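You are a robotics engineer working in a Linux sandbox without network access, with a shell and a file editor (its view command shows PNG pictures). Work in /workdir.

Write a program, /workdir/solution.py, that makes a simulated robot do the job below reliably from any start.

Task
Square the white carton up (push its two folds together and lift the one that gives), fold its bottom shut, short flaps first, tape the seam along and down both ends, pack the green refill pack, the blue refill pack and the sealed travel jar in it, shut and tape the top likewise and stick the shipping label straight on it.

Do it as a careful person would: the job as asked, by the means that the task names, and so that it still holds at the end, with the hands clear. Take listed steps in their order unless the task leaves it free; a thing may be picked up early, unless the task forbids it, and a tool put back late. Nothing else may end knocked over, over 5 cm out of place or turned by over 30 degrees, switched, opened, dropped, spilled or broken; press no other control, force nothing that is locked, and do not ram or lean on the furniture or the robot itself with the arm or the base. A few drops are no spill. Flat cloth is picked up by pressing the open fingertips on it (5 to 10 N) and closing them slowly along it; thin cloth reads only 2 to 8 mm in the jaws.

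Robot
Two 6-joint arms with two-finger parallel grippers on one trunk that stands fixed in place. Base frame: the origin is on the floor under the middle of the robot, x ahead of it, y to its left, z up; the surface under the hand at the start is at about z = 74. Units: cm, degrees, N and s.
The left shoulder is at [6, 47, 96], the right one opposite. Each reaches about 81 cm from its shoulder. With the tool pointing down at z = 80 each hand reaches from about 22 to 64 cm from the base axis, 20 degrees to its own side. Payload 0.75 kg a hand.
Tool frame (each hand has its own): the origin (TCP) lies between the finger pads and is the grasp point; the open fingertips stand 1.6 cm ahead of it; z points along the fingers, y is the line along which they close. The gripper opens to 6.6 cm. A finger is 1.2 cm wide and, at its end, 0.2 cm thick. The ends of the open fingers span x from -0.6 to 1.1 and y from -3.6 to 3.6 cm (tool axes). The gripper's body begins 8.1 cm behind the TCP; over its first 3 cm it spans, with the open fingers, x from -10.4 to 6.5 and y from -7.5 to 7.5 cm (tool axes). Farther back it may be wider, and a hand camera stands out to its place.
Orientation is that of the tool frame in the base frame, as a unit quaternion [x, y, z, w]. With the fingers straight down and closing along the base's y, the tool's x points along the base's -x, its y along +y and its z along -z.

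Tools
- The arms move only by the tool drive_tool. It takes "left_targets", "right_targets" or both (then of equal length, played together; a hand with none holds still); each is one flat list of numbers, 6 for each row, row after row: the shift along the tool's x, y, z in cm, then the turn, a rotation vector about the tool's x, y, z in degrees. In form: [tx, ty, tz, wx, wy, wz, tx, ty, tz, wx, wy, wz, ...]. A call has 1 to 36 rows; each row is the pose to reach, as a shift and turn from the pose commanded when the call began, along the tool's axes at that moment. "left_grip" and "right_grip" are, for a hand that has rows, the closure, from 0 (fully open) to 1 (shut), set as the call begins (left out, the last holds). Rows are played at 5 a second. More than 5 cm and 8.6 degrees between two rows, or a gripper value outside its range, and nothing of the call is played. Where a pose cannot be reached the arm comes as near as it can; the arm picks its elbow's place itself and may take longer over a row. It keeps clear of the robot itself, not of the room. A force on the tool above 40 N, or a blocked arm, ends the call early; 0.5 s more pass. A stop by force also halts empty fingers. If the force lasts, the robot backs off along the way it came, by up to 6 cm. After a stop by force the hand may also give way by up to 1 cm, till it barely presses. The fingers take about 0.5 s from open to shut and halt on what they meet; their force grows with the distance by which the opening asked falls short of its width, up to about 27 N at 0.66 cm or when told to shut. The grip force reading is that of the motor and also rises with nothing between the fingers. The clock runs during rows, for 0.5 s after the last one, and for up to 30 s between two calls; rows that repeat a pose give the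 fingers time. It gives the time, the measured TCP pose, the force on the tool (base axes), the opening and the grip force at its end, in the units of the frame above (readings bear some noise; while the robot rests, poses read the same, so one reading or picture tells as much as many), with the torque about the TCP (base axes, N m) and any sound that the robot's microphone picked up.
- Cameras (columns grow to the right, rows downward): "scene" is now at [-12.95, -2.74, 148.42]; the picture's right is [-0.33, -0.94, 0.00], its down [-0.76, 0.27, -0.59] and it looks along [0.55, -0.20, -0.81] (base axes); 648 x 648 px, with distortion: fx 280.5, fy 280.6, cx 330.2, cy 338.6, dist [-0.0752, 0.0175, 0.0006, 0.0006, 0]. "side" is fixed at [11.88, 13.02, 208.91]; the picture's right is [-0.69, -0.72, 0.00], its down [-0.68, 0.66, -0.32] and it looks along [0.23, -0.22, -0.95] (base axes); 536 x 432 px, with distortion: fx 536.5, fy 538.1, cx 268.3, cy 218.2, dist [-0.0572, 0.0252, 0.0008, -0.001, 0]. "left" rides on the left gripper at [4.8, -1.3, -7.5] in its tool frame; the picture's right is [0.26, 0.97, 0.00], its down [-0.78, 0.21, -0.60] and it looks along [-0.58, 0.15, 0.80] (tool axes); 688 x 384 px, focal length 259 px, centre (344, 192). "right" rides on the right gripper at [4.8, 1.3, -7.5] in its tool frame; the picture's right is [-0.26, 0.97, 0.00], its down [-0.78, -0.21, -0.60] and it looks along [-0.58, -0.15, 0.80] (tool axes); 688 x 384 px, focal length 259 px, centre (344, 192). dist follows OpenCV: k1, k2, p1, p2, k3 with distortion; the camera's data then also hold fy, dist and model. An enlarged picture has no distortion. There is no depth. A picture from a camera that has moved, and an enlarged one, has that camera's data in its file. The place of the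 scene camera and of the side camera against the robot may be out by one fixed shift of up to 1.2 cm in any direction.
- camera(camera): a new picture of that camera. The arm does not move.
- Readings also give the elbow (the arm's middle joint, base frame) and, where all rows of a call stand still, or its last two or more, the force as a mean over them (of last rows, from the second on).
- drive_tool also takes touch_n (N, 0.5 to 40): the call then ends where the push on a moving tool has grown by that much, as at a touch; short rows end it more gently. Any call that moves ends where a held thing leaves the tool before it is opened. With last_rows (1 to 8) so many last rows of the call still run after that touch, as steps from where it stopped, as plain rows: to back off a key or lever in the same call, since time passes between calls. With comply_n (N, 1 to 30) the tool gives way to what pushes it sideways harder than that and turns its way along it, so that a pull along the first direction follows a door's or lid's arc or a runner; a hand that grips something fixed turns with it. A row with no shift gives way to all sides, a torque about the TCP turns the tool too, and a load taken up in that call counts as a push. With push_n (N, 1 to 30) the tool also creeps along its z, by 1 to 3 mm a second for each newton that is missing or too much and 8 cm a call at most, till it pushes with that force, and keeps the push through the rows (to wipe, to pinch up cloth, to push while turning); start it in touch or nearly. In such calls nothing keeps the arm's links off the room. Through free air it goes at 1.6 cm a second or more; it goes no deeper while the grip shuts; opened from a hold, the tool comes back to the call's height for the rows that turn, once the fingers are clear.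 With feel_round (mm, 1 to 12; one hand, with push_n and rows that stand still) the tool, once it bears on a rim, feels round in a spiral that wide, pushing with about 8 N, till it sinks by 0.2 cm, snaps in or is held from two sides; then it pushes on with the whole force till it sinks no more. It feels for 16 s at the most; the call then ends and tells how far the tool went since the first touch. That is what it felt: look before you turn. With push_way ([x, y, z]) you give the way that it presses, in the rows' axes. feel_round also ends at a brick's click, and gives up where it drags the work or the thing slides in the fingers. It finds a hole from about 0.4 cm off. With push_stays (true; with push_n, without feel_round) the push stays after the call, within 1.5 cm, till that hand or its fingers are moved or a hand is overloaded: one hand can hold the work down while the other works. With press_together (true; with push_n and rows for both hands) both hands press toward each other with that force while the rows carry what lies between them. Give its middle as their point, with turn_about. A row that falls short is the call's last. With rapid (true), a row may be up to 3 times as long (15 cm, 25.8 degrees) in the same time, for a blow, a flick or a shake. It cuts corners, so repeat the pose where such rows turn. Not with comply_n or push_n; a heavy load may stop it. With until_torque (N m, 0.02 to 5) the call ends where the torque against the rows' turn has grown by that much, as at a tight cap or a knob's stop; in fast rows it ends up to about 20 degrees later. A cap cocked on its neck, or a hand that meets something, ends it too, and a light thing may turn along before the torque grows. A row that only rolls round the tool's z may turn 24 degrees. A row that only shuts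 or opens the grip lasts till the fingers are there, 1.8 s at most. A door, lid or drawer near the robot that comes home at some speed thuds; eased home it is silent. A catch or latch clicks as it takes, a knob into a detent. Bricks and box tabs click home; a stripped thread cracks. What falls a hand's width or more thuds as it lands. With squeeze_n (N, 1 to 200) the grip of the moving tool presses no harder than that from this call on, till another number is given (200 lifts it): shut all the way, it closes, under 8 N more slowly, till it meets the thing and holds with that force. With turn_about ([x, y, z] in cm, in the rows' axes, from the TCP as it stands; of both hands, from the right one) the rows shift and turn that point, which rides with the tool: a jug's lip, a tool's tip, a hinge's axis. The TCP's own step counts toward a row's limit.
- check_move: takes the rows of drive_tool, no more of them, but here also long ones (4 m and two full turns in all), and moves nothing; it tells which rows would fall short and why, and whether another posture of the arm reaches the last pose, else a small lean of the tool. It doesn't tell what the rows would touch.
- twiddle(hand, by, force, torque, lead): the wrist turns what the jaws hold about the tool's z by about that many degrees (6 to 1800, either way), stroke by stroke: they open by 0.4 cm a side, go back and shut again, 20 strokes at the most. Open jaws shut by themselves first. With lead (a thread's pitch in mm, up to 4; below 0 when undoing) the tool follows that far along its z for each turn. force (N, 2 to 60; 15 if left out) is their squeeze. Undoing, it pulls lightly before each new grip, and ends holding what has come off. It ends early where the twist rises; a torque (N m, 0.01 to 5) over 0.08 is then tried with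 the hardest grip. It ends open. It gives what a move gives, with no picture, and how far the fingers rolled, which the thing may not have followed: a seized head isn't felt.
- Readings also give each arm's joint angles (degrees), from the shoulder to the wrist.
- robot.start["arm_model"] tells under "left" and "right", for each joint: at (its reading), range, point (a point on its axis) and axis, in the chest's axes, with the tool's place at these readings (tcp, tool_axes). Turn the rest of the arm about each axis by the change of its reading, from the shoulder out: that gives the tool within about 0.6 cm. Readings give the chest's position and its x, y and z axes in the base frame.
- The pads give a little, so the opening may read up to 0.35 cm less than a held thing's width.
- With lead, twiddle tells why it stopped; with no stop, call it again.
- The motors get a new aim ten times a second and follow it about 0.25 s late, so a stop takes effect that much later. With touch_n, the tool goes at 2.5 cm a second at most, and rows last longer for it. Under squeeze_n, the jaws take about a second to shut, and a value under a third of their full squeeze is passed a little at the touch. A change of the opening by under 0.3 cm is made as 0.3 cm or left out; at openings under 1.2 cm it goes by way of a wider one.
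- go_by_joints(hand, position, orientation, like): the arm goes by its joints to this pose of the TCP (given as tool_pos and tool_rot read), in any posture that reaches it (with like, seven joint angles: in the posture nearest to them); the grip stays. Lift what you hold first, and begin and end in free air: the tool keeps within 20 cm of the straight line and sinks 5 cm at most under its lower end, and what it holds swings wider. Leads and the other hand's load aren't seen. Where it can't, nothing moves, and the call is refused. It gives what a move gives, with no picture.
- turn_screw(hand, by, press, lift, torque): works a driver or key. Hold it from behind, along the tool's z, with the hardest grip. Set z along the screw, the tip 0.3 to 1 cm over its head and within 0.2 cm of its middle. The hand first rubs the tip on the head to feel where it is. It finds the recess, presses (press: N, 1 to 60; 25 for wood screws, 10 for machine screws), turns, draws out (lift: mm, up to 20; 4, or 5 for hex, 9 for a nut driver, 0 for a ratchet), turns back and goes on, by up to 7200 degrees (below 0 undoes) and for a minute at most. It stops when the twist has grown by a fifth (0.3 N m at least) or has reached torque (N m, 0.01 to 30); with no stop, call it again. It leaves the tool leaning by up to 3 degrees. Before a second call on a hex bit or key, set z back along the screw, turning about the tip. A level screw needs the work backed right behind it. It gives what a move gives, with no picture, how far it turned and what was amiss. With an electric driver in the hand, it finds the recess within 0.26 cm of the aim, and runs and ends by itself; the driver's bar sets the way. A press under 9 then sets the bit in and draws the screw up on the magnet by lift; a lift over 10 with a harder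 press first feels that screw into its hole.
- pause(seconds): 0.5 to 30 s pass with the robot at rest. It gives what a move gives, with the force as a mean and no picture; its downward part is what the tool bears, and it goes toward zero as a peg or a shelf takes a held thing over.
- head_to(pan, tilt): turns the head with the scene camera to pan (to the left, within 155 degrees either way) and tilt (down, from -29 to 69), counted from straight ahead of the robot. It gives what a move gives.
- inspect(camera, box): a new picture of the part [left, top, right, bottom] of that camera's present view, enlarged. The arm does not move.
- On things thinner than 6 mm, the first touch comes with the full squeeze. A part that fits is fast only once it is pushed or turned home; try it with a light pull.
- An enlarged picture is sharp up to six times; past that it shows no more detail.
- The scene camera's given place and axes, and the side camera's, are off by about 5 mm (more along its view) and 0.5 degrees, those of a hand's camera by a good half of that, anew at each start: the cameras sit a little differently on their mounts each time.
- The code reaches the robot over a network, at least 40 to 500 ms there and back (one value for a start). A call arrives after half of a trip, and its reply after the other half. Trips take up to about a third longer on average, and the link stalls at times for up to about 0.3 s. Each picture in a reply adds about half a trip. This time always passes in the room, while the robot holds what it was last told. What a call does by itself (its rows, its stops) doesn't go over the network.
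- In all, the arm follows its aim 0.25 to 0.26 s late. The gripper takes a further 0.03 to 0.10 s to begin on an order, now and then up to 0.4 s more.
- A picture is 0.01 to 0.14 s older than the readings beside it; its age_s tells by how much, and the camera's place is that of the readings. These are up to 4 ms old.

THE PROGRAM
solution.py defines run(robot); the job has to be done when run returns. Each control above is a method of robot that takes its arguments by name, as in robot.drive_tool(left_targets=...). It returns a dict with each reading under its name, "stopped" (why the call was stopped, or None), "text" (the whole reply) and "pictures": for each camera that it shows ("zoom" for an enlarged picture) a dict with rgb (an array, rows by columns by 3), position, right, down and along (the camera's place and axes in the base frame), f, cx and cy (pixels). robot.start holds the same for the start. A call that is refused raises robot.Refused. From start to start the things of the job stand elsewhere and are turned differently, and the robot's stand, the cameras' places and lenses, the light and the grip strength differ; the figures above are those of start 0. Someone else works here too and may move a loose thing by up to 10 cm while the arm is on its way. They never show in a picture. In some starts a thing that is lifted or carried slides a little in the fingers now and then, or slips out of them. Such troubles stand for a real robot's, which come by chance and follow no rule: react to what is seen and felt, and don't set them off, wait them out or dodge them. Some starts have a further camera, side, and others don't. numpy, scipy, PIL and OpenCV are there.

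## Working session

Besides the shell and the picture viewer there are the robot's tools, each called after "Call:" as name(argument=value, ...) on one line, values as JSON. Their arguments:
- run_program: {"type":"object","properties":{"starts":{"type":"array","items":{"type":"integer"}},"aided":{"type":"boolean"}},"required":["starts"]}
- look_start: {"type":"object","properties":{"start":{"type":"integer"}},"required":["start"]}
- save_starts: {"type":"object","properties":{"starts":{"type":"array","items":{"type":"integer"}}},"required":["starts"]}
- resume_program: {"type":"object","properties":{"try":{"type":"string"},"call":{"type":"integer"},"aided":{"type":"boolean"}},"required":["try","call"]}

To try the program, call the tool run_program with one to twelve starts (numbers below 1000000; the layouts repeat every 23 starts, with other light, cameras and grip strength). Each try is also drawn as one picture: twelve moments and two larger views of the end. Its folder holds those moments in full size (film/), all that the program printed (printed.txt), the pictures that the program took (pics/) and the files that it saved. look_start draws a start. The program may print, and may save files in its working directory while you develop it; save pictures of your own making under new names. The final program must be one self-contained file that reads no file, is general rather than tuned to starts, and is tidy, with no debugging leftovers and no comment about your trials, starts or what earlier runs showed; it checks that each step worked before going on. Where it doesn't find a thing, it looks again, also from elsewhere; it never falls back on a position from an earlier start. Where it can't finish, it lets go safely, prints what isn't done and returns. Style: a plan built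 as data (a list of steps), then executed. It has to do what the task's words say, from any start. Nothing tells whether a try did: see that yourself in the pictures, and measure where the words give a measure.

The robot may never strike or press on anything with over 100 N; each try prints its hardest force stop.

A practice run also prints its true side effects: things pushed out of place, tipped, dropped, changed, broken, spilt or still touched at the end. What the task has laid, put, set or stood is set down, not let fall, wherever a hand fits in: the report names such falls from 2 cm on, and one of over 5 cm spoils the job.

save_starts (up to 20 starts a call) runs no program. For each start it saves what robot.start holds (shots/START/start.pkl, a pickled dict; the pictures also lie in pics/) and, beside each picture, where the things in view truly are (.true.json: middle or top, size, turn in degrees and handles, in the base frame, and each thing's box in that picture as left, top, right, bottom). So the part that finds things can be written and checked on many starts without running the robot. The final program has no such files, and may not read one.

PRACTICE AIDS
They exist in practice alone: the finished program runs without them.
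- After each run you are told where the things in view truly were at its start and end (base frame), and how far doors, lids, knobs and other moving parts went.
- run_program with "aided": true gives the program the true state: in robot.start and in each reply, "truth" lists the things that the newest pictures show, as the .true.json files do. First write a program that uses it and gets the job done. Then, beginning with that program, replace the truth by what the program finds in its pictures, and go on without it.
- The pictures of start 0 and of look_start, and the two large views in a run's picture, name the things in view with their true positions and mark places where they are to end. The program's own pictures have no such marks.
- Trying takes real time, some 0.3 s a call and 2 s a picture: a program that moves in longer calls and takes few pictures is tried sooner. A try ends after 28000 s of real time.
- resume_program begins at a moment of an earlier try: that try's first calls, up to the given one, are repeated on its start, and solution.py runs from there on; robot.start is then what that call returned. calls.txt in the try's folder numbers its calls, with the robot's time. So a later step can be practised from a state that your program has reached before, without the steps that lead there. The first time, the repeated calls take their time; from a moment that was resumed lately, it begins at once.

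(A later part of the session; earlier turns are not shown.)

Call:
resume_program(try="runs/094_start12", call=170, aided=true)

```text
start 12: the program ran to its end; ended at 463 s after 52 calls; force stops 1, the hardest at 40 N; side effects: none; picture: runs/095_start12/film.png
truly, at the start (base frame, cm): white carton middle [40.0, -12.5, 74.2], turned -90.0 degrees; refill pack middle [26.2, 9.2, 76.0], turned 78.0 degrees; white carton inside top [34.5, -12.5, 81.8], turned -90.0 degrees; refill pack middle [37.0, 10.0, 76.0], turned -93.0 degrees; sealed travel jar middle [27.2, 27.3, 79.1], turned 106.0 degrees; shipping label middle [50.0, 14.0, 81.5], turned -90.0 degrees; white carton left bottom flap middle [30.5, -9.0, 74.8], turned to 0.0 degrees (shut 90.0, open 0.0); white carton left wall middle [40.0, -9.0, 74.8], turned to 2.0 degrees (shut 90.0, open 0.0); white carton front bottom flap middle [30.1, -12.5, 74.2], turned to 0.0 degrees (shut 90.0, open 0.0); white carton left top flap middle [49.5, -9.0, 74.8], turned to 0.0 degrees (shut 90.0, open 0.0); white carton front top flap middle [49.9, -12.5, 74.2], turned to 0.0 degrees (shut 90.0, open 0.0); white carton back bottom flap middle [30.1, -27.5, 75.1], turned to 0.0 degrees (shut 90.0, open 0.0); white carton back wall middle [40.0, -27.5, 75.1], turned to 178.0 degrees (shut 90.0, open 0.0); white carton back top flap middle [49.9, -27.5, 75.1], turned to 0.0 degrees (shut 90.0, open 0.0); label feeder middle [52.6, 14.0, 77.7], turned -90.0 degrees
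truly, at the end (base frame, cm): white carton middle [20.9, 1.6, 87.6], turned -73.0 degrees; refill pack middle [60.8, 37.8, 76.0], turned 0.0 degrees; white carton inside top [28.2, 3.8, 93.1], turned -73.0 degrees; refill pack middle [43.3, 37.7, 76.0], turned -179.0 degrees; sealed travel jar middle [27.2, 27.3, 79.1], turned 106.0 degrees; shipping label middle [50.0, 14.0, 81.5], turned -90.0 degrees; white carton right bottom flap middle [31.5, -6.6, 97.1], turned to 7.4 degrees (shut 90.0, open 0.0); white carton right wall middle [31.6, -7.1, 87.6], turned to 88.2 degrees (shut 90.0, open 0.0); white carton front bottom flap middle [20.8, 1.5, 97.5], turned to -1.3 degrees (shut 90.0, open 0.0); white carton back bottom flap middle [35.8, 5.7, 97.5], turned to -1.4 degrees (shut 90.0, open 0.0); white carton back wall middle [35.7, 5.7, 87.6], turned to 91.8 degrees (shut 90.0, open 0.0); white carton right top flap middle [31.6, -7.1, 78.2], turned to -0.0 degrees (shut 90.0, open 0.0); white carton left bottom flap middle [25.0, 14.3, 97.1], turned to 0.0 degrees (shut 90.0, open 0.0); white carton front top flap middle [20.9, 1.6, 77.8], turned to 0.8 degrees (shut 90.0, open 0.0); white carton left wall middle [25.0, 14.3, 87.6], turned to 88.2 degrees (shut 90.0, open 0.0); white carton back top flap middle [35.6, 5.7, 77.8], turned to 0.9 degrees (shut 90.0, open 0.0)
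truly, parts that move: white carton left bottom flap turns from 90 (shut) to 0 (open) degrees: 0 at the start, 0 to 0 on the way, 0 at the end; white carton left wall turns from 90 (shut) to 0 (open) degrees: 2 at the start, 2 to 135 on the way, 88.2 at the end; white carton front bottom flap turns from 90 (shut) to 0 (open) degrees: 0 at the start, -1.5 to 0.2 on the way, -1.3 at the end; white carton left top flap turns from 90 (shut) to 0 (open) degrees: 0 at the start, 0 to 1.8 on the way, 1.2 at the end; white carton front top flap turns from 90 (shut) to 0 (open) degrees: 0 at the start, 0 to 1.2 on the way, 0.8 at the end; white carton back bottom flap turns from 90 (shut) to 0 (open) degrees: 0 at the start, -7 to 0 on the way, -1.4 at the end; white carton back wall turns from 90 (shut) to 0 (open) degrees: 178 at the start, 45 to 178 on the way, 91.8 at the end; white carton back top flap turns from 90 (shut) to 0 (open) degrees: 0 at the start, 0 to 1.6 on the way, 0.9 at the end
.6 
   v17 top (32.3 -19.7 93.7 y-80) sh 83 [-2.  1.  1. -2.] q 0.59 true (32.6 -19.6 y-81) z 93.6 tilt 0 sh 82 bbf=-1 fbf=-1 lbf=0 rbf=0
     [186] r tip [10.6  2.1 -2. ] err [-0.1  0.2  0.7] F [ 0.4  0.5 11. ] w 6.5 
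     [187] r tip [10.6  2.1 -2. ] err [-0.3  0.2  0.7] F [-1.1  1.  10.3] w 1.3 
     [188] r tip [10.8  1.8  9.6] err [ 0.1  0.  -0.7] F [ 0.2  2.  -6.6] w 6.6 
   v18 top (31.4 -14.0 93.7 y-74) sh 83 [-2.  7. -0. -1.] q 0.61 true (31.7 -13.8 y-74) z 93.6 tilt 0 sh 82 bbf=-1 fbf=-1 lbf=0 rbf=7
     [192] r tip [16.1  1.7 10.9] err [ 0.2 -0.1 -0.1] F [ 2.3 -8.9 -4.9] w 6.6 
   v19 top (31.5 -14.0 93.7 y-74) sh 83 [-1.  9.  0. -1.] q 0.58 true (31.7 -13.8 y-74) z 93.6 tilt 0 sh 82 bbf=-1 fbf=-1 lbf=0 rbf=7
     [196] r tip [10.5  2.1 -1.9] err [-0.1  0.3  0.8] F [ 0.5  2.  12.4] w 6.5 
     [197] r tip [10.5  2.1 -1.9] err [-0.4  0.3  0.8] F [-1.2  3.9 11.4] w 1.3 
     [198] r tip [10.8  1.8  9.5] err [ 0.1  0.1 -0.9] F [-0.3  1.5 -5.2] w 6.6 
   v20 top (29.8 -8.3 93.7 y-68) sh 83 [-1.  8. -0. -0.] q 0.54 true (30.1 -8.2 y-68) z 93.6 tilt 0 sh 82 bbf=-1 fbf=-1 lbf=0 rbf=7
     [202] r tip [16.1  1.6 10.9] err [ 0.2 -0.2 -0.1] F [ 3.8 -9.7 -6.9] w 6.6 
   v21 top (29.6 -8.3 93.7 y-67) sh 83 [ 1.  6. -0. -2.] q 0.46 true (30.1 -8.2 y-68) z 93.6 tilt 0 sh 82 bbf=-1 fbf=-1 lbf=0 rbf=7
     [206] r tip [10.8  2.2 -1.9] err [-0.   0.3  0.8] F [-0.1  2.6 12.3] w 6.5 
     [207] r tip [10.6  2.2 -2. ] err [-0.4  0.3  0.7] F [-2.4  7.2 12.4] w 1.3 
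     [208] r tip [10.9  1.9  9.2] err [ 0.1  0.  -1.1] F [-0.6  1.  -5.4] w 6.6 
   v22 top (28.7 -2.4 93.7 y-66) sh 88 [-1.  7. -1. -1.] q 0.58 true (29.1 -2.3 y-67) z 93.6 tilt 0 sh 88 bbf=-1 fbf=-1 lbf=0 rbf=7
     [212] r tip [15.9 -1.5 10.5] err [-0.   0.3 -0.5] F [-4.8 12.4  3.1] w 6.6 
   v23 top (28.8 -2.4 93.7 y-67) sh 89 [-1.  7. -0. -1.] q 0.56 true (29.1 -2.3 y-67) z 93.6 tilt 0 sh 88 bbf=-1 fbf=-1 lbf=0 rbf=7
     [216] r tip [10.7 -1.4 -1.9] err [-0.   0.3  0.8] F [-1.   3.  11.3] w 6.5 
     [217] r tip [10.5 -1.3 -2. ] err [-0.4  0.4  0.7] F [-4.2  6.9 10.5] w 1.4 
     [218] r tip [10.9 -1.7  9.2] err [ 0.2  0.1 -1.1] F [ 0.3  1.1 -5.9] w 6.6 
   v24 top (28.0 3.5 93.7 y-73) sh 89 [ 5.  8. -0.  0.] q 0.59 true (28.3 3.7 y-72) z 93.6 tilt 0 sh 88 bbf=-1 fbf=-1 lbf=0 rbf=7
TROUBLE crease a short flap does not stay shut
   at l tip [ 21.6  52.  106.5] err [-0.1 -0.   0.1] F [ 0.4  0.7 -0.6] w 0.0 ease 6.9
   at r tip [ 31.5 -13.1 102.9] err [ 0.1 -0.1 -1.1] F [ 1.1  0.1 -5.9] w 6.6 ease 6.2
```

```bash
cd /workdir && head -30 runs/095_start12/printed.txt | cut -c1-200; ls runs/095_start12 runs/095_start12/film; grep -n "flap" dev/e3*.py dev/e4*.py dev/e5*.py dev/x*.py | head -30
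```

```text
   v16 top (32.4 -19.7 93.7 y-81) sh 83 [ 0.  1.  0. -0.] q 0.59 true (32.6 -19.6 y-81) z 93.6 tilt 0 sh 82 bbf=-1 fbf=-1 lbf=0 rbf=0
#5 stand_up done: call 181 t=377 cpu 2 margin 2.5
     [182] r tip [15.9  2.1 10.7] err [ 0.   0.3 -0.3] F [-1.1  8.7  1.3] w 6.6 
   v17 top (32.3 -19.7 93.7 y-80) sh 83 [-2.  1.  1. -2.] q 0.59 true (32.6 -19.6 y-81) z 93.6 tilt 0 sh 82 bbf=-1 fbf=-1 lbf=0 rbf=0
     [186] r tip [10.6  2.1 -2. ] err [-0.1  0.2  0.7] F [ 0.4  0.5 11. ] w 6.5 
     [187] r tip [10.6  2.1 -2. ] err [-0.3  0.2  0.7] F [-1.1  1.  10.3] w 1.3 
     [188] r tip [10.8  1.8  9.6] err [ 0.1  0.  -0.7] F [ 0.2  2.  -6.6] w 6.6 
   v18 top (31.4 -14.0 93.7 y-74) sh 83 [-2.  7. -0. -1.] q 0.61 true (31.7 -13.8 y-74) z 93.6 tilt 0 sh 82 bbf=-1 fbf=-1 lbf=0 rbf=7
     [192] r tip [16.1  1.7 10.9] err [ 0.2 -0.1 -0.1] F [ 2.3 -8.9 -4.9] w 6.6 
   v19 top (31.5 -14.0 93.7 y-74) sh 83 [-1.  9.  0. -1.] q 0.58 true (31.7 -13.8 y-74) z 93.6 tilt 0 sh 82 bbf=-1 fbf=-1 lbf=0 rbf=7
     [196] r tip [10.5  2.1 -1.9] err [-0.1  0.3  0.8] F [ 0.5  2.  12.4] w 6.5 
     [197] r tip [10.5  2.1 -1.9] err [-0.4  0.3  0.8] F [-1.2  3.9 11.4] w 1.3 
     [198] r tip [10.8  1.8  9.5] err [ 0.1  0.1 -0.9] F [-0.3  1.5 -5.2] w 6.6 
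   v20 top (29.8 -8.3 93.7 y-68) sh 83 [-1.  8. -0. -0.] q 0.54 true (30.1 -8.2 y-68) z 93.6 tilt 0 sh 82 bbf=-1 fbf=-1 lbf=0 rbf=7
     [202] r tip [16.1  1.6 10.9] err [ 0.2 -0.2 -0.1] F [ 3.8 -9.7 -6.9] w 6.6 
   v21 top (29.6 -8.3 93.7 y-67) sh 83 [ 1.  6. -0. -2.] q 0.46 true (30.1 -8.2 y-68) z 93.6 tilt 0 sh 82 bbf=-1 fbf=-1 lbf=0 rbf=7
     [206] r tip [10.8  2.2 -1.9] err [-0.   0.3  0.8] F [-0.1  2.6 12.3] w 6.5 
     [207] r tip [10.6  2.2 -2. ] err [-0.4  0.3  0.7] F [-2.4  7.2 12.4] w 1.3 
     [208] r tip [10.9  1.9  9.2] err [ 0.1  0.  -1.1] F [-0.6  1.  -5.4] w 6.6 
   v22 top (28.7 -2.4 93.7 y-66) sh 88 [-1.  7. -1. -1.] q 0.58 true (29.1 -2.3 y-67) z 93.6 tilt 0 sh 88 bbf=-1 fbf=-1 lbf=0 rbf=7
     [212] r tip [15.9 -1.5 10.5] err [-0.   0.3 -0.5] F [-4.8 12.4  3.1] w 6.6 
   v23 top (28.8 -2.4 93.7 y-67) sh 89 [-1.  7. -0. -1.] q 0.56 true (29.1 -2.3 y-67) z 93.6 tilt 0 sh 88 bbf=-1 fbf=-1 lbf=0 rbf=7
     [216] r tip [10.7 -1.4 -1.9] err [-0.   0.3  0.8] F [-1.   3.  11.3] w 6.5 
     [217] r tip [10.5 -1.3 -2. ] err [-0.4  0.4  0.7] F [-4.2  6.9 10.5] w 1.4 
     [218] r tip [10.9 -1.7  9.2] err [ 0.2  0.1 -1.1] F [ 0.3  1.1 -5.9] w 6.6 
   v24 top (28.0 3.5 93.7 y-73) sh 89 [ 5.  8. -0.  0.] q 0.59 true (28.3 3.7 y-72) z 93.6 tilt 0 sh 88 bbf=-1 fbf=-1 lbf=0 rbf=7
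TROUBLE crease a short flap does not stay shut
   at l tip [ 21.6  52.  106.5] err [-0.1 -0.   0.1] F [ 0.4  0.7 -0.6] w 0.0 ease 6.9
   at r tip [ 31.5 -13.1 102.9] err [ 0.1 -0.1 -1.1] F [ 1.1  0.1 -5.9] w 6.6 ease 6.2
runs/095_start12:
calls.txt
film
film.png
log.pkl
mark_5.pkl
pics
printed.txt
solution.py
v016_top.pkl
v016_top.png
v017_top.pkl
v017_top.png
v018_top.pkl
v018_top.png
v019_top.pkl
v019_top.png
v020_top.pkl
v020_top.png
v021_top.pkl
v021_top.png
v022_top.pkl
v022_top.png
v023_top.pkl
v023_top.png
v024_top.pkl
v024_top.png
v025_trouble.pkl
v025_trouble.png

runs/095_start12/film:
00_231s.png
01_257s.png
02_271s.png
03_308s.png
04_343s.png
05_363s.png
06_385s.png
07_400s.png
08_419s.png
09_438s.png
10_447s.png
11_463s.png
dev/e30.py:17:    prebend(b,'left bottom flap')
dev/e31.py:16:    pinchfold(b,'right bottom flap')
dev/e32.py:4:    shift(b,(34,-18),-97); b.mark('shift'); pinchfold(b,'left bottom flap')
dev/e33.py:3:    K=Box(b); H,n=hinge(b,'right bottom flap'); H=H-n*0.17
dev/x0.py:52:    fl=[n for n in T if n.endswith('flap')]
dev/x0.py:79:    t=T.get(name) or T[' '.join([opp[s],e,'flap'])]; H=np.array(t['pivot']); a=np.array(t['axis'])
```

View /workdir/runs/095_start12/film.png

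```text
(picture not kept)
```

```bash
cd /workdir && sed -n 48,115p dev/x0.py; echo ------; cat dev/x1.py dev/x2.py; echo -----; cat dev/e31.py dev/e32.py dev/e33.py
```

```text
    g=lambda n:np.array(T[n]['centre']) if n in T else None
    F,B,L,R=g('white carton'),g('back wall'),g('left wall'),g('right wall')
    w=[T[n] for n in('left wall','back wall','right wall') if n in T]
    ang={''.join(x[0] for x in n.split()):round(t['now']) for n,t in sorted(T.items()) if 'now' in t}
    fl=[n for n in T if n.endswith('flap')]
    ax=None
    for n in fl:
        if n.startswith(('front','back')): ax=np.array(T[n]['axis'])*(1 if (n.startswith('front'))==('top' in n) else -1)
    v=-np.array(T['left wall']['axis']) if 'left wall' in T else -np.array(T['back wall']['axis'])
    M=(F+B)/2 if F is not None and B is not None else (L+R)/2 if L is not None and R is not None else (F+np.cross(ax,v)*7.5 if F is not None else B-np.cross(ax,v)*7.5)
    if not quiet: print('    box',M,'u',ax,'yaw %.0f'%np.degrees(np.arctan2(ax[1],ax[0])),'v',v,ang)
    b.T=T
    return M,unit(ax),unit(v)
def lat(h,p,u,tilt,roll):
    s=1 if h=='left' else -1
    z=s*u*cs(tilt)-Z*sn(tilt); up=unit(Z-z*(Z@z)); R=frame(z,np.cross(z,-up))
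    return np.array(p)-1.6*z,rot(z*s,roll)@R
def feasible(b,h,path,q=None):
    out=[]
    for q in ik(h,*path[0]):
        if q[4]<0: continue
        m=margin(q)
        for p,R in path[1:]:
            c=ik(h,p,R)
            if not c: return -99
            q=min(c,key=lambda k:np.abs(k-q).sum()); m=min(m,margin(q))
        out.append(m)
    return max(out) if out else -99
def hinge(b,name):
    M,u,v=boxframe(b,True); T=b.T
    opp={'left':'right','right':'left','front':'back','back':'front'}; s,e,_=name.split()
    t=T.get(name) or T[' '.join([opp[s],e,'flap'])]; H=np.array(t['pivot']); a=np.array(t['axis'])
    if name not in T: H[:2]=2*M[:2]-H[:2]
    n=unit(np.cross(Z,a)); n*=np.sign(n@(M-H))
    return H,n
def fold(b,name,lam=45,end=100,look=None,along=0,lean=10):
    H,n=hinge(b,name); H=H-n*0.17; r=5.3 if name.startswith(('left','right')) else 5.0
    a=np.cross(Z,n); a*=np.sign(a@(H-SH['right'])); H=H+a*along
    def pose(al,lam,s,gap=0,down=0.5):
        d=Z*cs(al)+n*sn(al); z=-(Z*cs(lam)+n*sn(lam)); y=n*cs(lam)-Z*sn(lam); z=z*cs(lean)-np.cross(y*s,z)*sn(lean)
        return H+d*r+y*gap/2-z*1.6-Z*down,frame(z,y*s)
    P1=lambda s:[pose(x,x,s) for x in np.linspace(0,lam,4)]
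    P2=lambda s:[pose(x,l,s,3.2) for x,l in zip(np.linspace(lam+5,end,4),np.linspace(lam-3,20,4))]
    s=max((1,-1),key=lambda s:min(15,feasible(b,'right',P1(s)+P2(s)))-pose(0,0,s)[1][:,0]@a); print(name,s,'%.0f'%feasible(b,'right',P1(s)+P2(s)))
    p,R=pose(0,0,s,down=0); b.jgo(right=(p+Z*4,R),rg=0.2); b.go(right=(p+Z*0.5,R),step=1.5); b.grip('right',1,squeeze_n=200)
    b.go(right=P1(s),step=0.8,turn=4); boxframe(b)
    b.go(right=P2(s),step=0.8,turn=4,rg=0.5); boxframe(b); b.rep('p2','right')
    p,R=b.cmd['right']; b.go(right=(p+Z*12-n*2,R),step=2)
def overfold(b,name):
    H,n=hinge(b,name); r=5.5
    def pose(al,s):
        return H+r*(Z*cs(al)+n*sn(al))+0.6*(Z*sn(al)-n*cs(al))+Z*1.6,frame(-Z,np.cross(Z,n)*s)
    P=lambda s:[pose(x,s) for x in(50,70,90,110,125,140,152,165)]
    s=max((1,-1),key=lambda s:feasible(b,'right',P(s))); print(name,s,'%.0f'%feasible(b,'right',P(s)))
    p,R=pose(50,s); b.jgo(right=(p+Z*7,R),rg=1); b.go(right=P(s),step=1); boxframe(b); b.rep('p3','right')
    b.go(right=[pose(100,s),(p+Z*7,R)],step=2); boxframe(b)
def top(b,quiet=False):
    M,u,v=boxframe(b,quiet); u=unit(u*[1,1,0])
    if u[1]>0: u=-u
    return M+Z*6.05,u,np.cross(Z,u)
def tipat(p,z,y,off=0,gap=0):
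    R=frame(z,y); return np.array(p)-1.6*R[:,2]+unit(y)*gap/2-0.25*R[:,0],R
def shift(b,xy,yaw):
    O,u,w=top(b,True); u1=rot(Z,yaw)@X; w1=np.cross(Z,u1); O1=V(*xy,O[2])
    P=lambda O,w,d:(O+w*7.33+Z*d,frame(-Z,-w))
    b.jgo(right=P(O,w,12),rg=0.2); b.go(right=P(O,w,5.5),step=2); b.grip('right',1,squeeze_n=200)
    b.go(right=P(O1,w1,5.8),step=1,turn=3,hold=2); b.grip('right',0.2); b.go(right=P(O1,w1,12)); return top(b)
def seq(b,h,paths,**kw): pass
------
def pinchfold(b,name,lam=48,along=2.5):
    H0,n=hinge(b,name); H0=H0-n*0.17; r=5.3
    def pose(al,lam,s,gap=0,down=0.5):
        d=Z*cs(al)+n*sn(al); z=-(Z*cs(lam)+n*sn(lam)); y=n*cs(lam)-Z*sn(lam); R=frame(z,y*s)
        return H0-R[:,0]*along+d*r+y*gap/2-z*1.6-Z*down,R
    P1=lambda s:[pose(x,x,s) for x in np.linspace(0,lam,5)]
    P2=lambda s:[pose(x,l,s,3.2) for x,l in zip(np.linspace(lam+5,100,4),np.linspace(lam-5,10,4))]
    s=max((1,-1),key=lambda s:feasible(b,'right',P1(s)+P2(s))); print(name,s,'%.0f'%feasible(b,'right',P1(s)+P2(s)),'mount',-pose(0,0,s)[1][:,0])
    p,R=pose(0,0,s,down=0); b.jgo(right=(p+Z*4,R),rg=0.2); b.go(right=(p+Z*0.5,R),step=1.5); b.grip('right',1,squeeze_n=200)
    b.go(right=P1(s),step=0.8,turn=4); boxframe(b)
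    b.go(right=P2(s),step=0.8,turn=4,rg=0.5); boxframe(b); b.rep('p2','right')
    p,R=b.cmd['right']; b.go(right=(p+Z*13-n*2,R),step=2)
class Box:
    def __init__(s,b): s.b=b; s.see()
    def see(s,name=None):
        if name: s.b.zoom('scene',s.O,20,name)
        s.O,s.u,s.w=top(s.b)
    def look(s,name=None):
        if name: s.b.zoom('scene',s.O,20,name)
        boxframe(s.b)
    def B(s,a,c,d): return s.O+s.u*a+s.w*c+Z*d
    def E(s,e,a,c,d,g=6.6,lam=0,el=38,side=None):
        u,w=s.u,s.w; side=side or e
        R=rot(u,side*lam)@frame(-e*u*cs(el)-Z*sn(el),-e*w)
        return s.B(e*a,side*c,d)-R[:,1]*g/2*side*e-1.6*R[:,2],R
    def fork(s,a,si,h,g,lam,outer=False,m=1):
        u,w=s.u,s.w; up=Z*cs(lam)-w*sn(lam); n=w*cs(lam)+Z*sn(lam); R=frame(-up,n*m)
        return s.B(a,7.33-si,h)+n*g/2*(-1 if outer else 1)+up*1.6,R
def G(g): return float(np.clip(1-g/6.6,0,1))
def EP(K,e,a,s,h,lam,el=38,off=0):
    """tips' middle at a along, s inward of the hinge, h up; off: the named point lies off cm outward of the middle"""
    u,w=K.u,K.w; R=rot(u,e*lam*K.sg)@frame(-e*u*cs(el)-Z*sn(el),-e*w)
    return K.B(e*a,e*(7.33-s),h)+R[:,1]*off-1.6*R[:,2],R@rot(Z,180 if e>0 else 0)
Box.sg=1
def gunstate(b,K=None,tag=''):
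    b.cam('side'); b.cam('scene'); t=b.tr['blue tape gun']; H=np.array(t['handles'][0]); d=unit(np.array(t['centre'])-H)
    p,R=b.pose('right'); y=unit(R[:,1]-d*(d@R[:,1])); a=d*cs(10.5)-y*sn(10.5); bb=y*cs(10.5)+d*sn(10.5); P=H+a*23.15-bb*3.8
    p0,R0=b.cmd['right']; Rg=frame(a,bb)
    if K is not None:
        q=P-K.O; print(tag,'roller u %.1f w %.1f h %.1f lean %.0f side %.0f'%(q@K.u,q@K.w,q[2],np.degrees(np.arctan2(-a@K.u,-a[2])),np.degrees(np.arcsin(a@K.w))),'F',b.last['right_contact_force'],'err',p-p0,'old' if t['time']<b.last['time']-.01 else '')
    return Rg.T@(p0-P),Rg.T@R0
def GP(K,a,c,h,lean,T):
    Rg=frame(-Z*cs(lean)-K.u*sn(lean),-K.u*cs(lean)+Z*sn(lean))
    return K.B(a,c,h)+Rg@T[0],Rg@T[1]
def guntrue(b):
    for c in('scene','side'):
        b.cam(c); t=b.tr['blue tape gun']
        if t['time']>=b.last['time']-.01: break
    H=np.array(t['handles'][0]); d=unit(np.array(t['centre'])-H)
    p,R=b.pose('right'); y0=unit(R[:,1]-d*(d@R[:,1])); best=None
    for ph in np.arange(-15,15.1,0.25):
        y=rot(d,ph)@y0; a=d*cs(10.5)-y*sn(10.5); bb=y*cs(10.5)+d*sn(10.5); n=np.cross(a,bb)
        e=((np.degrees(np.arctan2(a[1],a[0]))-t['yaw']+180)%360-180)**2*(a[0]**2+a[1]**2)+(np.degrees(np.arccos(n[2]))-t['tilt'])**2+0.003*ph*ph
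        if best is None or e<best[0]: best=(e,ph,a,bb)
    e,ph,a,bb=best
    return H+a*23.15-bb*3.8,frame(a,bb),ph,e
def gunstate(b,K=None,tag=''):
    P,Rg,ph,e=guntrue(b); p0,R0=b.cmd['right']; p,R=b.pose('right'); a=Rg[:,2]; n=Rg[:,0]
    if K is not None:
        q=P-K.O; K.q=V(q@K.u,q@K.w,q[2]); print(tag,'roller u %.1f w %.1f h %.1f lean %.0f tilt %.1f yaw %.1f'%(*K.q,np.degrees(np.arctan2(-a@K.u,-a[2])),np.degrees(np.arcsin(n[2])),np.degrees(np.arcsin(n@K.u))),'(ph %.1f e %.1f)'%(ph,e),'F',b.last['right_contact_force'],'err',p-p0)
    return Rg.T@(p0-P),Rg.T@R0
-----
def pinchfold(b,name,lam=48,along=2.5):
    H0,n=hinge(b,name); H0=H0-n*0.17; r=5.3
    def pose(al,lam,s,gap=0,down=0.5):
        d=Z*cs(al)+n*sn(al); z=-(Z*cs(lam)+n*sn(lam)); y=n*cs(lam)-Z*sn(lam); R=frame(z,y*s)
        return H0-R[:,0]*along+d*r+y*gap/2-z*1.6-Z*down,R
    P1=lambda s:[pose(x,x,s) for x in np.linspace(0,lam,5)]
    P2=lambda s:[pose(x,l,s,3.2) for x,l in zip(np.linspace(lam+5,100,4),np.linspace(lam-5,10,4))]
    s=max((1,-1),key=lambda s:feasible(b,'right',P1(s)+P2(s))); print(name,s,'%.0f'%feasible(b,'right',P1(s)+P2(s)),'mount',-pose(0,0,s)[1][:,0])
    p,R=pose(0,0,s,down=0); b.jgo(right=(p+Z*7,R),rg=0.2); b.go(right=(p+Z*0.5,R),step=1.5); b.grip('right',1,squeeze_n=200)
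    b.go(right=P1(s),step=0.8,turn=4); boxframe(b); b.zoom('scene',H0,20,'bend')
    b.go(right=P2(s),step=0.8,turn=4,rg=0.5); boxframe(b); b.rep('p2','right')
    p,R=b.cmd['right']; b.go(right=(p+Z*13-n*2,R),step=2)
def run(robot):
    b=bot(robot); b.cam('scene')
    b.jgo(left=(V(33,14,104),DOWN))
    pinchfold(b,'right bottom flap')
    O,u,w=top(b); b.mark('bent')
    def look(n): b.zoom('scene',O,20,n); return boxframe(b)
    B=lambda a,c,d:O+u*a+w*c+Z*d
    def E(e,a,c,d,g=6.6,lam=0,el=38):
        R=rot(u,e*lam)@frame(-e*u*cs(el)-Z*sn(el),-e*w)
        return B(e*a,e*c,d)-R[:,1]*g/2-1.6*R[:,2],R
    arc=lambda al,r=4.5:(10.83-r*sn(al),-0.45+r*cs(al))
    b.jgo(left=E(-1,20,2.5,10),right=E(1,16,4,11),lg=0,rg=0)
    b.go(right=[E(1,13,4,7),E(1,7,4,4.5)]); b.go(right=E(1,6.5,4,-1.6),step=1,hold=1); boxframe(b)
    b.grip('right',1,squeeze_n=200); b.rep('clamp','right'); O,u,w=top(b)
    p,R=b.cmd['right']; Q=rot(Z,-102-np.degrees(np.arctan2(u[1],u[0]))); p1=V(34,-15,O[2])+Q@(p-O)
    b.go(right=[(p+Z*1.2,R),(p1+Z*1.2,Q@R),(p1,Q@R)],step=1,turn=3,hold=1); O,u,w=top(b); b.mark('clamp')
    b.go(left=E(-1,14,3,5)); b.go(left=[E(-1,arc(al)[0],3,arc(al)[1]) for al in(0,25,50,70,90)]+[E(-1,6.5,3,-1.4)],step=1,hold=1); look('sweep'); b.rep('sweep')
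    b.go(left=[E(-1,6.5,3,-1.2,6.6,40),E(-1,6.5,0,-1,6.6,40)],step=1,turn=5); look('l40'); b.rep('45')
    b.go(left=[E(-1,6.5,-2,-0.5,6.6,35),E(-1,6.5,-2.5,0.5,6.6,5)],step=1,turn=5); boxframe(b)
    b.go(left=E(-1,6,4,1,0),lg=1,step=2); b.go(left=E(-1,4,4,-1.2,0),hold=1); look('near'); b.rep('near')
    b.mark('near',O=O,u=u)
    b.grip('right',0); b.go(right=[E(1,6.5,4,4.5),E(1,6.5,3,4.5)],step=1.5)
    b.go(right=[E(1,6.5,7.33-5*sn(al)-6.6,5*cs(al)) for al in(0,25,50,70)]+[E(1,6,-3.3,0.3),E(1,6,-3.3,-1)],step=1,hold=1); look('far'); b.rep('far')
    zz=rot(Z,-25)@w*cs(38)-Z*sn(38)
    N=lambda c,d,a=-1:tipat(B(a,c,d),zz,rot(Z,-25)@-u)
    b.go(left=[E(-1,5,4,4,0),N(0,4),N(1.5,1)]); b.go(left=N(1.5,-1.2),step=1,hold=1); b.rep('across','left')
    b.by(right=Z*10); look('held'); b.mark('held',O=O,u=u)
def run(robot):
    b=bot(robot); b.cam('scene')
    b.jgo(left=(V(33,20,104),DOWN))
    shift(b,(34,-18),-97); b.mark('shift'); pinchfold(b,'left bottom flap')
    K=Box(b); b.mark('bent')
    b.jgo(left=K.E(-1,16,4,11),right=(K.B(14,4,14),frame(-Z,K.w)),lg=0,rg=0)
    b.go(left=[K.E(-1,13,4,7),K.E(-1,7,4,4.5)]); b.go(left=K.E(-1,6.5,4,-1.6),step=1,hold=1); K.look()
    b.grip('left',1,squeeze_n=200); b.rep('clamp','left'); K.see('clamp')
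    p,R=b.cmd['left']; Q=rot(Z,-102-np.degrees(np.arctan2(K.u[1],K.u[0]))); p1=V(34,-16,K.O[2])+Q@(p-K.O)
    b.go(left=[(p+Z*2,R),(p1+Z*2,Q@R),(p1,Q@R)],step=1,turn=3,hold=1); K.see(); b.mark('clamp')
    arc=lambda al,r=4.5:(10.83-r*sn(al),-0.45+r*cs(al))
    g=3.0
    def path(m):
        F=lambda *a,**k:K.fork(*a,m=m,**k)
        A=[F(15,2,9,g,0),F(14,2,4.5,g,0)]+[F(arc(al)[0]+0.5,2,arc(al)[1],g,0) for al in(0,25,50,70,90)]+[F(6.8,2,-1,g,0)]
        Bq=[F(6.8,2.2,-1.1,g,10),F(6.8,2.5,-1.1,g,22),F(6.8,3.0,-1.1,g,36)]
        C=[F(6.8,r*sn(t),r*cs(t),g,l,outer=True) for r,t,l in((2.5,38,30),(4.5,42,25),(5,60,22))]
        D=[F(6.8,r*sn(t),r*cs(t),g,l,outer=True) for r,t,l in((5,75,12),(5,90,3))]+[F(6.8,5,-1.2,g,0,outer=True)]
        return A,Bq,C,D
    m=max((1,-1),key=lambda m:feasible(b,'right',sum(path(m),[]))); print('fork',[(m,feasible(b,'right',sum(path(m),[]))) for m in(1,-1)])
    A,Bq,C,D=path(m)
    b.jgo(right=A[0],rg=G(g)); b.go(right=A[1:],step=1,hold=1); K.look('sweep'); b.rep('sweep'); b.mark('sweep')
    b.go(right=Bq,step=1,turn=4,hold=1); K.look('roll'); b.rep('roll')
    b.go(right=C,step=0.7,turn=4,hold=1); K.look('c'); b.rep('c')
    b.go(right=D,step=0.7,turn=4,hold=1); K.look('d'); b.rep('d'); b.mark('far')
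def run(robot):
    b=bot(robot); b.cam('scene')
    K=Box(b); H,n=hinge(b,'right bottom flap'); H=H-n*0.17
    def clampR(d,m):
        R=frame(-Z,n*m); return H-R[:,0]*2.5+Z*(d+1.6),R
    m=max((1,-1),key=lambda m:feasible(b,'right',[clampR(0,m)])); print('clampR',[(m,feasible(b,'right',[clampR(0,m)]),-clampR(0,m)[1][:,0]) for m in(1,-1)])
    b.jgo(left=K.E(-1,18,5,8,4.6),right=clampR(10,m),lg=G(4.6),rg=G(5)); b.go(right=clampR(-1.0,m),step=1.5,hold=1); b.grip('right',1,squeeze_n=200); b.rep('clampR','right'); K.look()
    # square frame hung on the held wall
    p,R=b.cmd['right']; Q=rot(Z,-102-np.degrees(np.arctan2(-n[1],-n[0]))); u=Q@-n; O=V(34,-16,K.O[2]); p1=O+u*11+Q@(p-H); p1[2]=p[2]
    b.go(right=[(p+Z*1.5,R),(p1+Z*1.5,Q@R),(p1,Q@R)],step=1,turn=3,hold=1); K.see(); b.mark('held')
    arc=lambda al,r=4.5:(10.83-r*sn(al),-0.45+r*cs(al))
    b.go(left=K.E(-1,14,5,5,4.6)); b.go(left=[K.E(-1,arc(al)[0],5,arc(al)[1],4.6) for al in(0,25,50,70,90)]+[K.E(-1,6.5,5,-1.7,4.6)],step=1,hold=1); K.look('lsweep'); b.rep('lsweep')
    b.grip('left',1,squeeze_n=200); K.look(); b.grip('right',G(4)); b.by(right=Z*10); b.rep('clamp','left'); K.see('clamp'); b.mark('clamp')
    g=3.0
    def path(m):
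        F=lambda *a,**k:K.fork(*a,m=m,**k)
        A=[F(16,2,10,g,0),F(14,2,4.5,g,0)]+[F(arc(al)[0]+0.5,2,arc(al)[1],g,0) for al in(0,25,50,70,90)]+[F(6.8,2,-1,g,0)]
        Bq=[F(6.8,2.2,-1.1,g,10),F(6.8,2.5,-1.1,g,22),F(6.8,3.0,-1.1,g,36)]
        C=[F(6.8,r*sn(t),r*cs(t),g,l,outer=True) for r,t,l in((2.5,38,30),(4.5,42,25),(5,60,22))]
        D=[F(6.8,r*sn(t),r*cs(t),g,l,outer=True) for r,t,l in((5,75,12),(5,90,3))]+[F(6.8,5,-1.2,g,0,outer=True)]
        return A,Bq,C,D
    m=max((1,-1),key=lambda m:feasible(b,'right',sum(path(m),[]))); print('fork',[(m,feasible(b,'right',sum(path(m),[]))) for m in(1,-1)])
    A,Bq,C,D=path(m)
    b.jgo(right=A[0],rg=G(g)); b.go(right=A[1:],step=1,hold=1); K.look('sweep'); b.rep('sweep'); b.mark('sweep')
    b.go(right=Bq,step=1,turn=4,hold=1); K.look('roll'); b.rep('roll')
    b.go(right=C,step=0.7,turn=4,hold=1); K.look('c'); b.rep('c','right')
    b.go(right=D,step=0.7,turn=4,hold=1); K.look('d'); b.rep('d','right'); b.mark('far')
```

```bash
cd /workdir && for i in 34 35 36 37; do echo "--- e$i"; cat dev/e$i.py; done | cut -c1-260; for r in runs/05[3-9]* runs/06[0-2]*; do echo "=== $r"; grep -c . $r/printed.txt; done; ls runs | tr '\n' ' '
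```

```text
--- e34
def run(robot):
    b=bot(robot); b.cam('scene')
    K=Box(b)
    arc=lambda al,r=4.5:(10.83-r*sn(al),-0.45+r*cs(al))
    g=3.0
    def path(m):
        F=lambda *a,**k:K.fork(*a,m=m,**k)
        S=[F(16,11.5,10,0,0),F(14,11.5,4.5,0,0)]+[F(arc(al)[0]+0.5,11.5,arc(al)[1],0,0) for al in(0,25,50,70,90)]+[F(7.3,11,-1.1,0,0)]
        A=[F(7.5,9,9,0,0),F(7.5,2,9,g,0),F(7.5,2,3,g,0),F(6.8,2,-1,g,0)]
        Bq=[F(6.8,2.2,-1.1,g,10),F(6.8,2.5,-1.1,g,22),F(6.8,3.0,-1.1,g,36)]
        C=[F(6.8,r*sn(t),r*cs(t),g,l,outer=True) for r,t,l in((2.5,38,30),(4.5,42,25),(5,60,22))]
        D=[F(6.8,r*sn(t),r*cs(t),g,l,outer=True) for r,t,l in((5,75,12),(5,90,3))]+[F(6.8,5,-1.2,g,0,outer=True)]
        return S,A,Bq,C,D
    m=max((1,-1),key=lambda m:feasible(b,'right',sum(path(m),[]))); print('fork',[(m,feasible(b,'right',sum(path(m),[]))) for m in(1,-1)])
    S,A,Bq,C,D=path(m)
    b.jgo(right=S[0],rg=1); b.go(right=S[1:],step=1,hold=1); K.look('sweep'); b.rep('sweep','right')
    b.go(right=A[0]); K.see(); S,A,Bq,C,D=path(m); b.mark('creased')
    b.go(right=A[1],rg=G(g)); b.go(right=A[2:],step=1,hold=1); K.look('fork'); b.rep('fork','right')
    b.go(right=Bq,step=1,turn=4,hold=1); K.look('roll'); b.rep('roll','right')
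    b.go(right=C,step=0.7,turn=4,hold=1); K.look('c'); b.rep('c','right')
    b.go(right=D,step=0.7,turn=4,hold=1); K.look('d'); b.rep('d','right'); b.mark('far')
--- e35
def run(robot):
    b=bot(robot); b.cam('scene')
    K=Box(b); m=-1
    F=lambda *a,**k:K.fork(*a,m=m,**k)
    def PIN(r,lam): return F(6.8,r*sn(lam),r*cs(lam),0,lam)
    b.go(right=F(7.3,1.7,9,3.4,0),rg=G(3.4)); b.go(right=[F(7.3,1.7,3,3.4,0),F(6.8,1.7,-1,3.4,0)],step=1,hold=1)
    b.grip('right',G(1.3)); K.look(); b.rep('fork')
    b.go(right=[PIN(-1,10),PIN(-1,22),PIN(-.8,32),PIN(-0.3,44)],step=1,turn=4,hold=1); K.look('roll'); b.rep('roll')
    b.go(right=[PIN(1,44),PIN(3.3,42)],step=0.7,turn=4,hold=1); K.look('out'); b.rep('out'); b.mark('out')
    O=lambda s,h,l,g=4:F(6.8,s,h,g,l,outer=True)
    b.go(right=[O(4.2,3.6,25),O(6,3,15)],step=1,turn=5,rg=G(4),hold=1); K.look('c'); b.rep('c')
    b.go(right=[O(6,1,5),O(5.2,-1.2,-5)],step=0.7,turn=4,hold=1); K.look('d'); b.rep('d'); b.mark('far')
--- e36
def run(robot):
    b=bot(robot); b.cam('scene')
    K=Box(b)
    print(EP(K,1,6.5,0,0,40)[1][:,2],EP(K,-1,6.5,0,0,40)[1][:,2])
    b.jgo(right=EP(K,1,14,0,11,0),rg=G(4.6)); b.go(right=[EP(K,1,12,0,7,0),EP(K,1,7.5,0,4.5,0)]); b.go(right=EP(K,1,7,0,-1.1,0),step=1,hold=1)
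    b.go(left=EP(K,-1,7,0,-1.0,0),right=(None,None),lg=G(1.3),rg=G(1.3),hold=4); K.see(); b.rep('fork'); b.mark('forks')
    def both(L,**kw): b.go(left=[EP(K,-1,a,r*sn(l),r*cs(l),l) for a,r,l in L],right=[EP(K,1,a,r*sn(l),r*cs(l),l) for a,r,l in L],hold=1,**kw)
    both([(7,-1,12),(7,-.8,25)],step=1,turn=4); K.look('r25'); b.rep('25')
    both([(7,-.3,36),(7,.8,45)],step=1,turn=4); K.look('r45'); b.rep('45')
    both([(7.3,2.2,52),(7.6,3.5,60)],step=0.7,turn=4); K.look(); b.go(left=(None,None),right=(None,None),lg=1,rg=1,hold=3); K.look('r60'); b.rep('60'); b.mark('r60')
--- e37
def run(robot):
    b=bot(robot); b.cam('scene')
    K=Box(b); K.O=V(33.1,-15.25,93.65); K.u=rot(Z,-93)@X; K.w=np.cross(Z,K.u)
    def both(L,**kw): b.go(left=[EP(K,-1,a,r*sn(l),r*cs(l),l) for a,r,l in L],right=[EP(K,1,a,r*sn(l),r*cs(l),l) for a,r,l in L],hold=1,**kw)
    both([(7.6,3.5,72)],step=0.7,turn=4); K.look(); b.rep('72')
    b.grip('right',G(2)); b.go(right=EP(K,1,14,5,5,65),step=1.5); K.see('rel')
    T=lambda a,s,h:EP(K,1,a,s,h,0,el=45)
    b.go(right=T(13,0,8),rg=1); b.go(right=T(5,-1,6))
    b.go(right=[T(5,5*sn(t),5*cs(t)+.5) for t in(15,40,60,80)]+[T(5,5,-1.2)],step=1,hold=1); K.look('far'); b.rep('far')
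    b.grip('left',G(2)); p,R=b.cmd['left']; b.go(left=(p-R[:,2]*8,R),step=1.5); K.see('rel2'); b.mark('far')
    u,w=K.u,K.w
    zz=rot(Z,-25)@w*cs(38)-Z*sn(38)
    N=lambda c,d,a=-2:tipat(K.B(a,c,d),zz,rot(Z,-25)@-u)
    b.go(left=(K.B(-14,-8,9),b.cmd['left'][1]),lg=1); b.jgo(left=N(-8,7))
    b.go(left=[N(-7.33+5.8*sn(t),5.8*cs(t)+.5) for t in(15,40,60,75)]+[N(0,1),N(1.5,0.5),N(1.5,-1.2)],step=1,hold=1); b.rep('across','left')
    K.look('both'); b.by(right=Z*10); K.look('held'); b.mark('held')
=== runs/053_start16
26
=== runs/054_start16
15
=== runs/055_start16
18
=== runs/056_start16
17
=== runs/057_start16
15
=== runs/058_start16
13
=== runs/059_start16
11
=== runs/060_start16
26
=== runs/061_start16
28
=== runs/062_start16
20
003_start0 004_start0 005_start0 006_start0 007_start0 008_start0 009_start0 010_start12 011_start12 012_start8 013_start8 014_start8 015_start12 016_start12 017_start16 018_start16 019_start8 020_start16 021_start16 022_start8 023_start8 024_start18 025_start16 026_start16 027_start16 028_start16 029_start16 030_start16 031_start16 032_start16 033_start16 034_start16 035_start16 036_start16 037_start16 038_start16 039_start16 040_start16 041_start16 042_start16 043_start16 044_start16 045_start16 046_start16 047_start16 048_start16 049_start16 050_start16 051_start16 052_start16 053_start16 054_start16 055_start16 056_start16 057_start16 058_start16 059_start16 060_start16 061_start16 062_start16 063_start16 064_start16 065_start16 066_start16 067_start16 068_start16 069_start16 070_start16 071_start16 072_start16 073_start16 074_start16 075_start1 075_start12 075_start4 076_start4 077_start12 077_start20 077_start4 078_start4 079_start4 080_start4 081_start4 082_start4 083_start4 084_start12 085_start12 086_start12 087_start12 088_start12 089_start12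 090_start12 091_start12 092_start12 093_start12 094_start12 095_start12 
```

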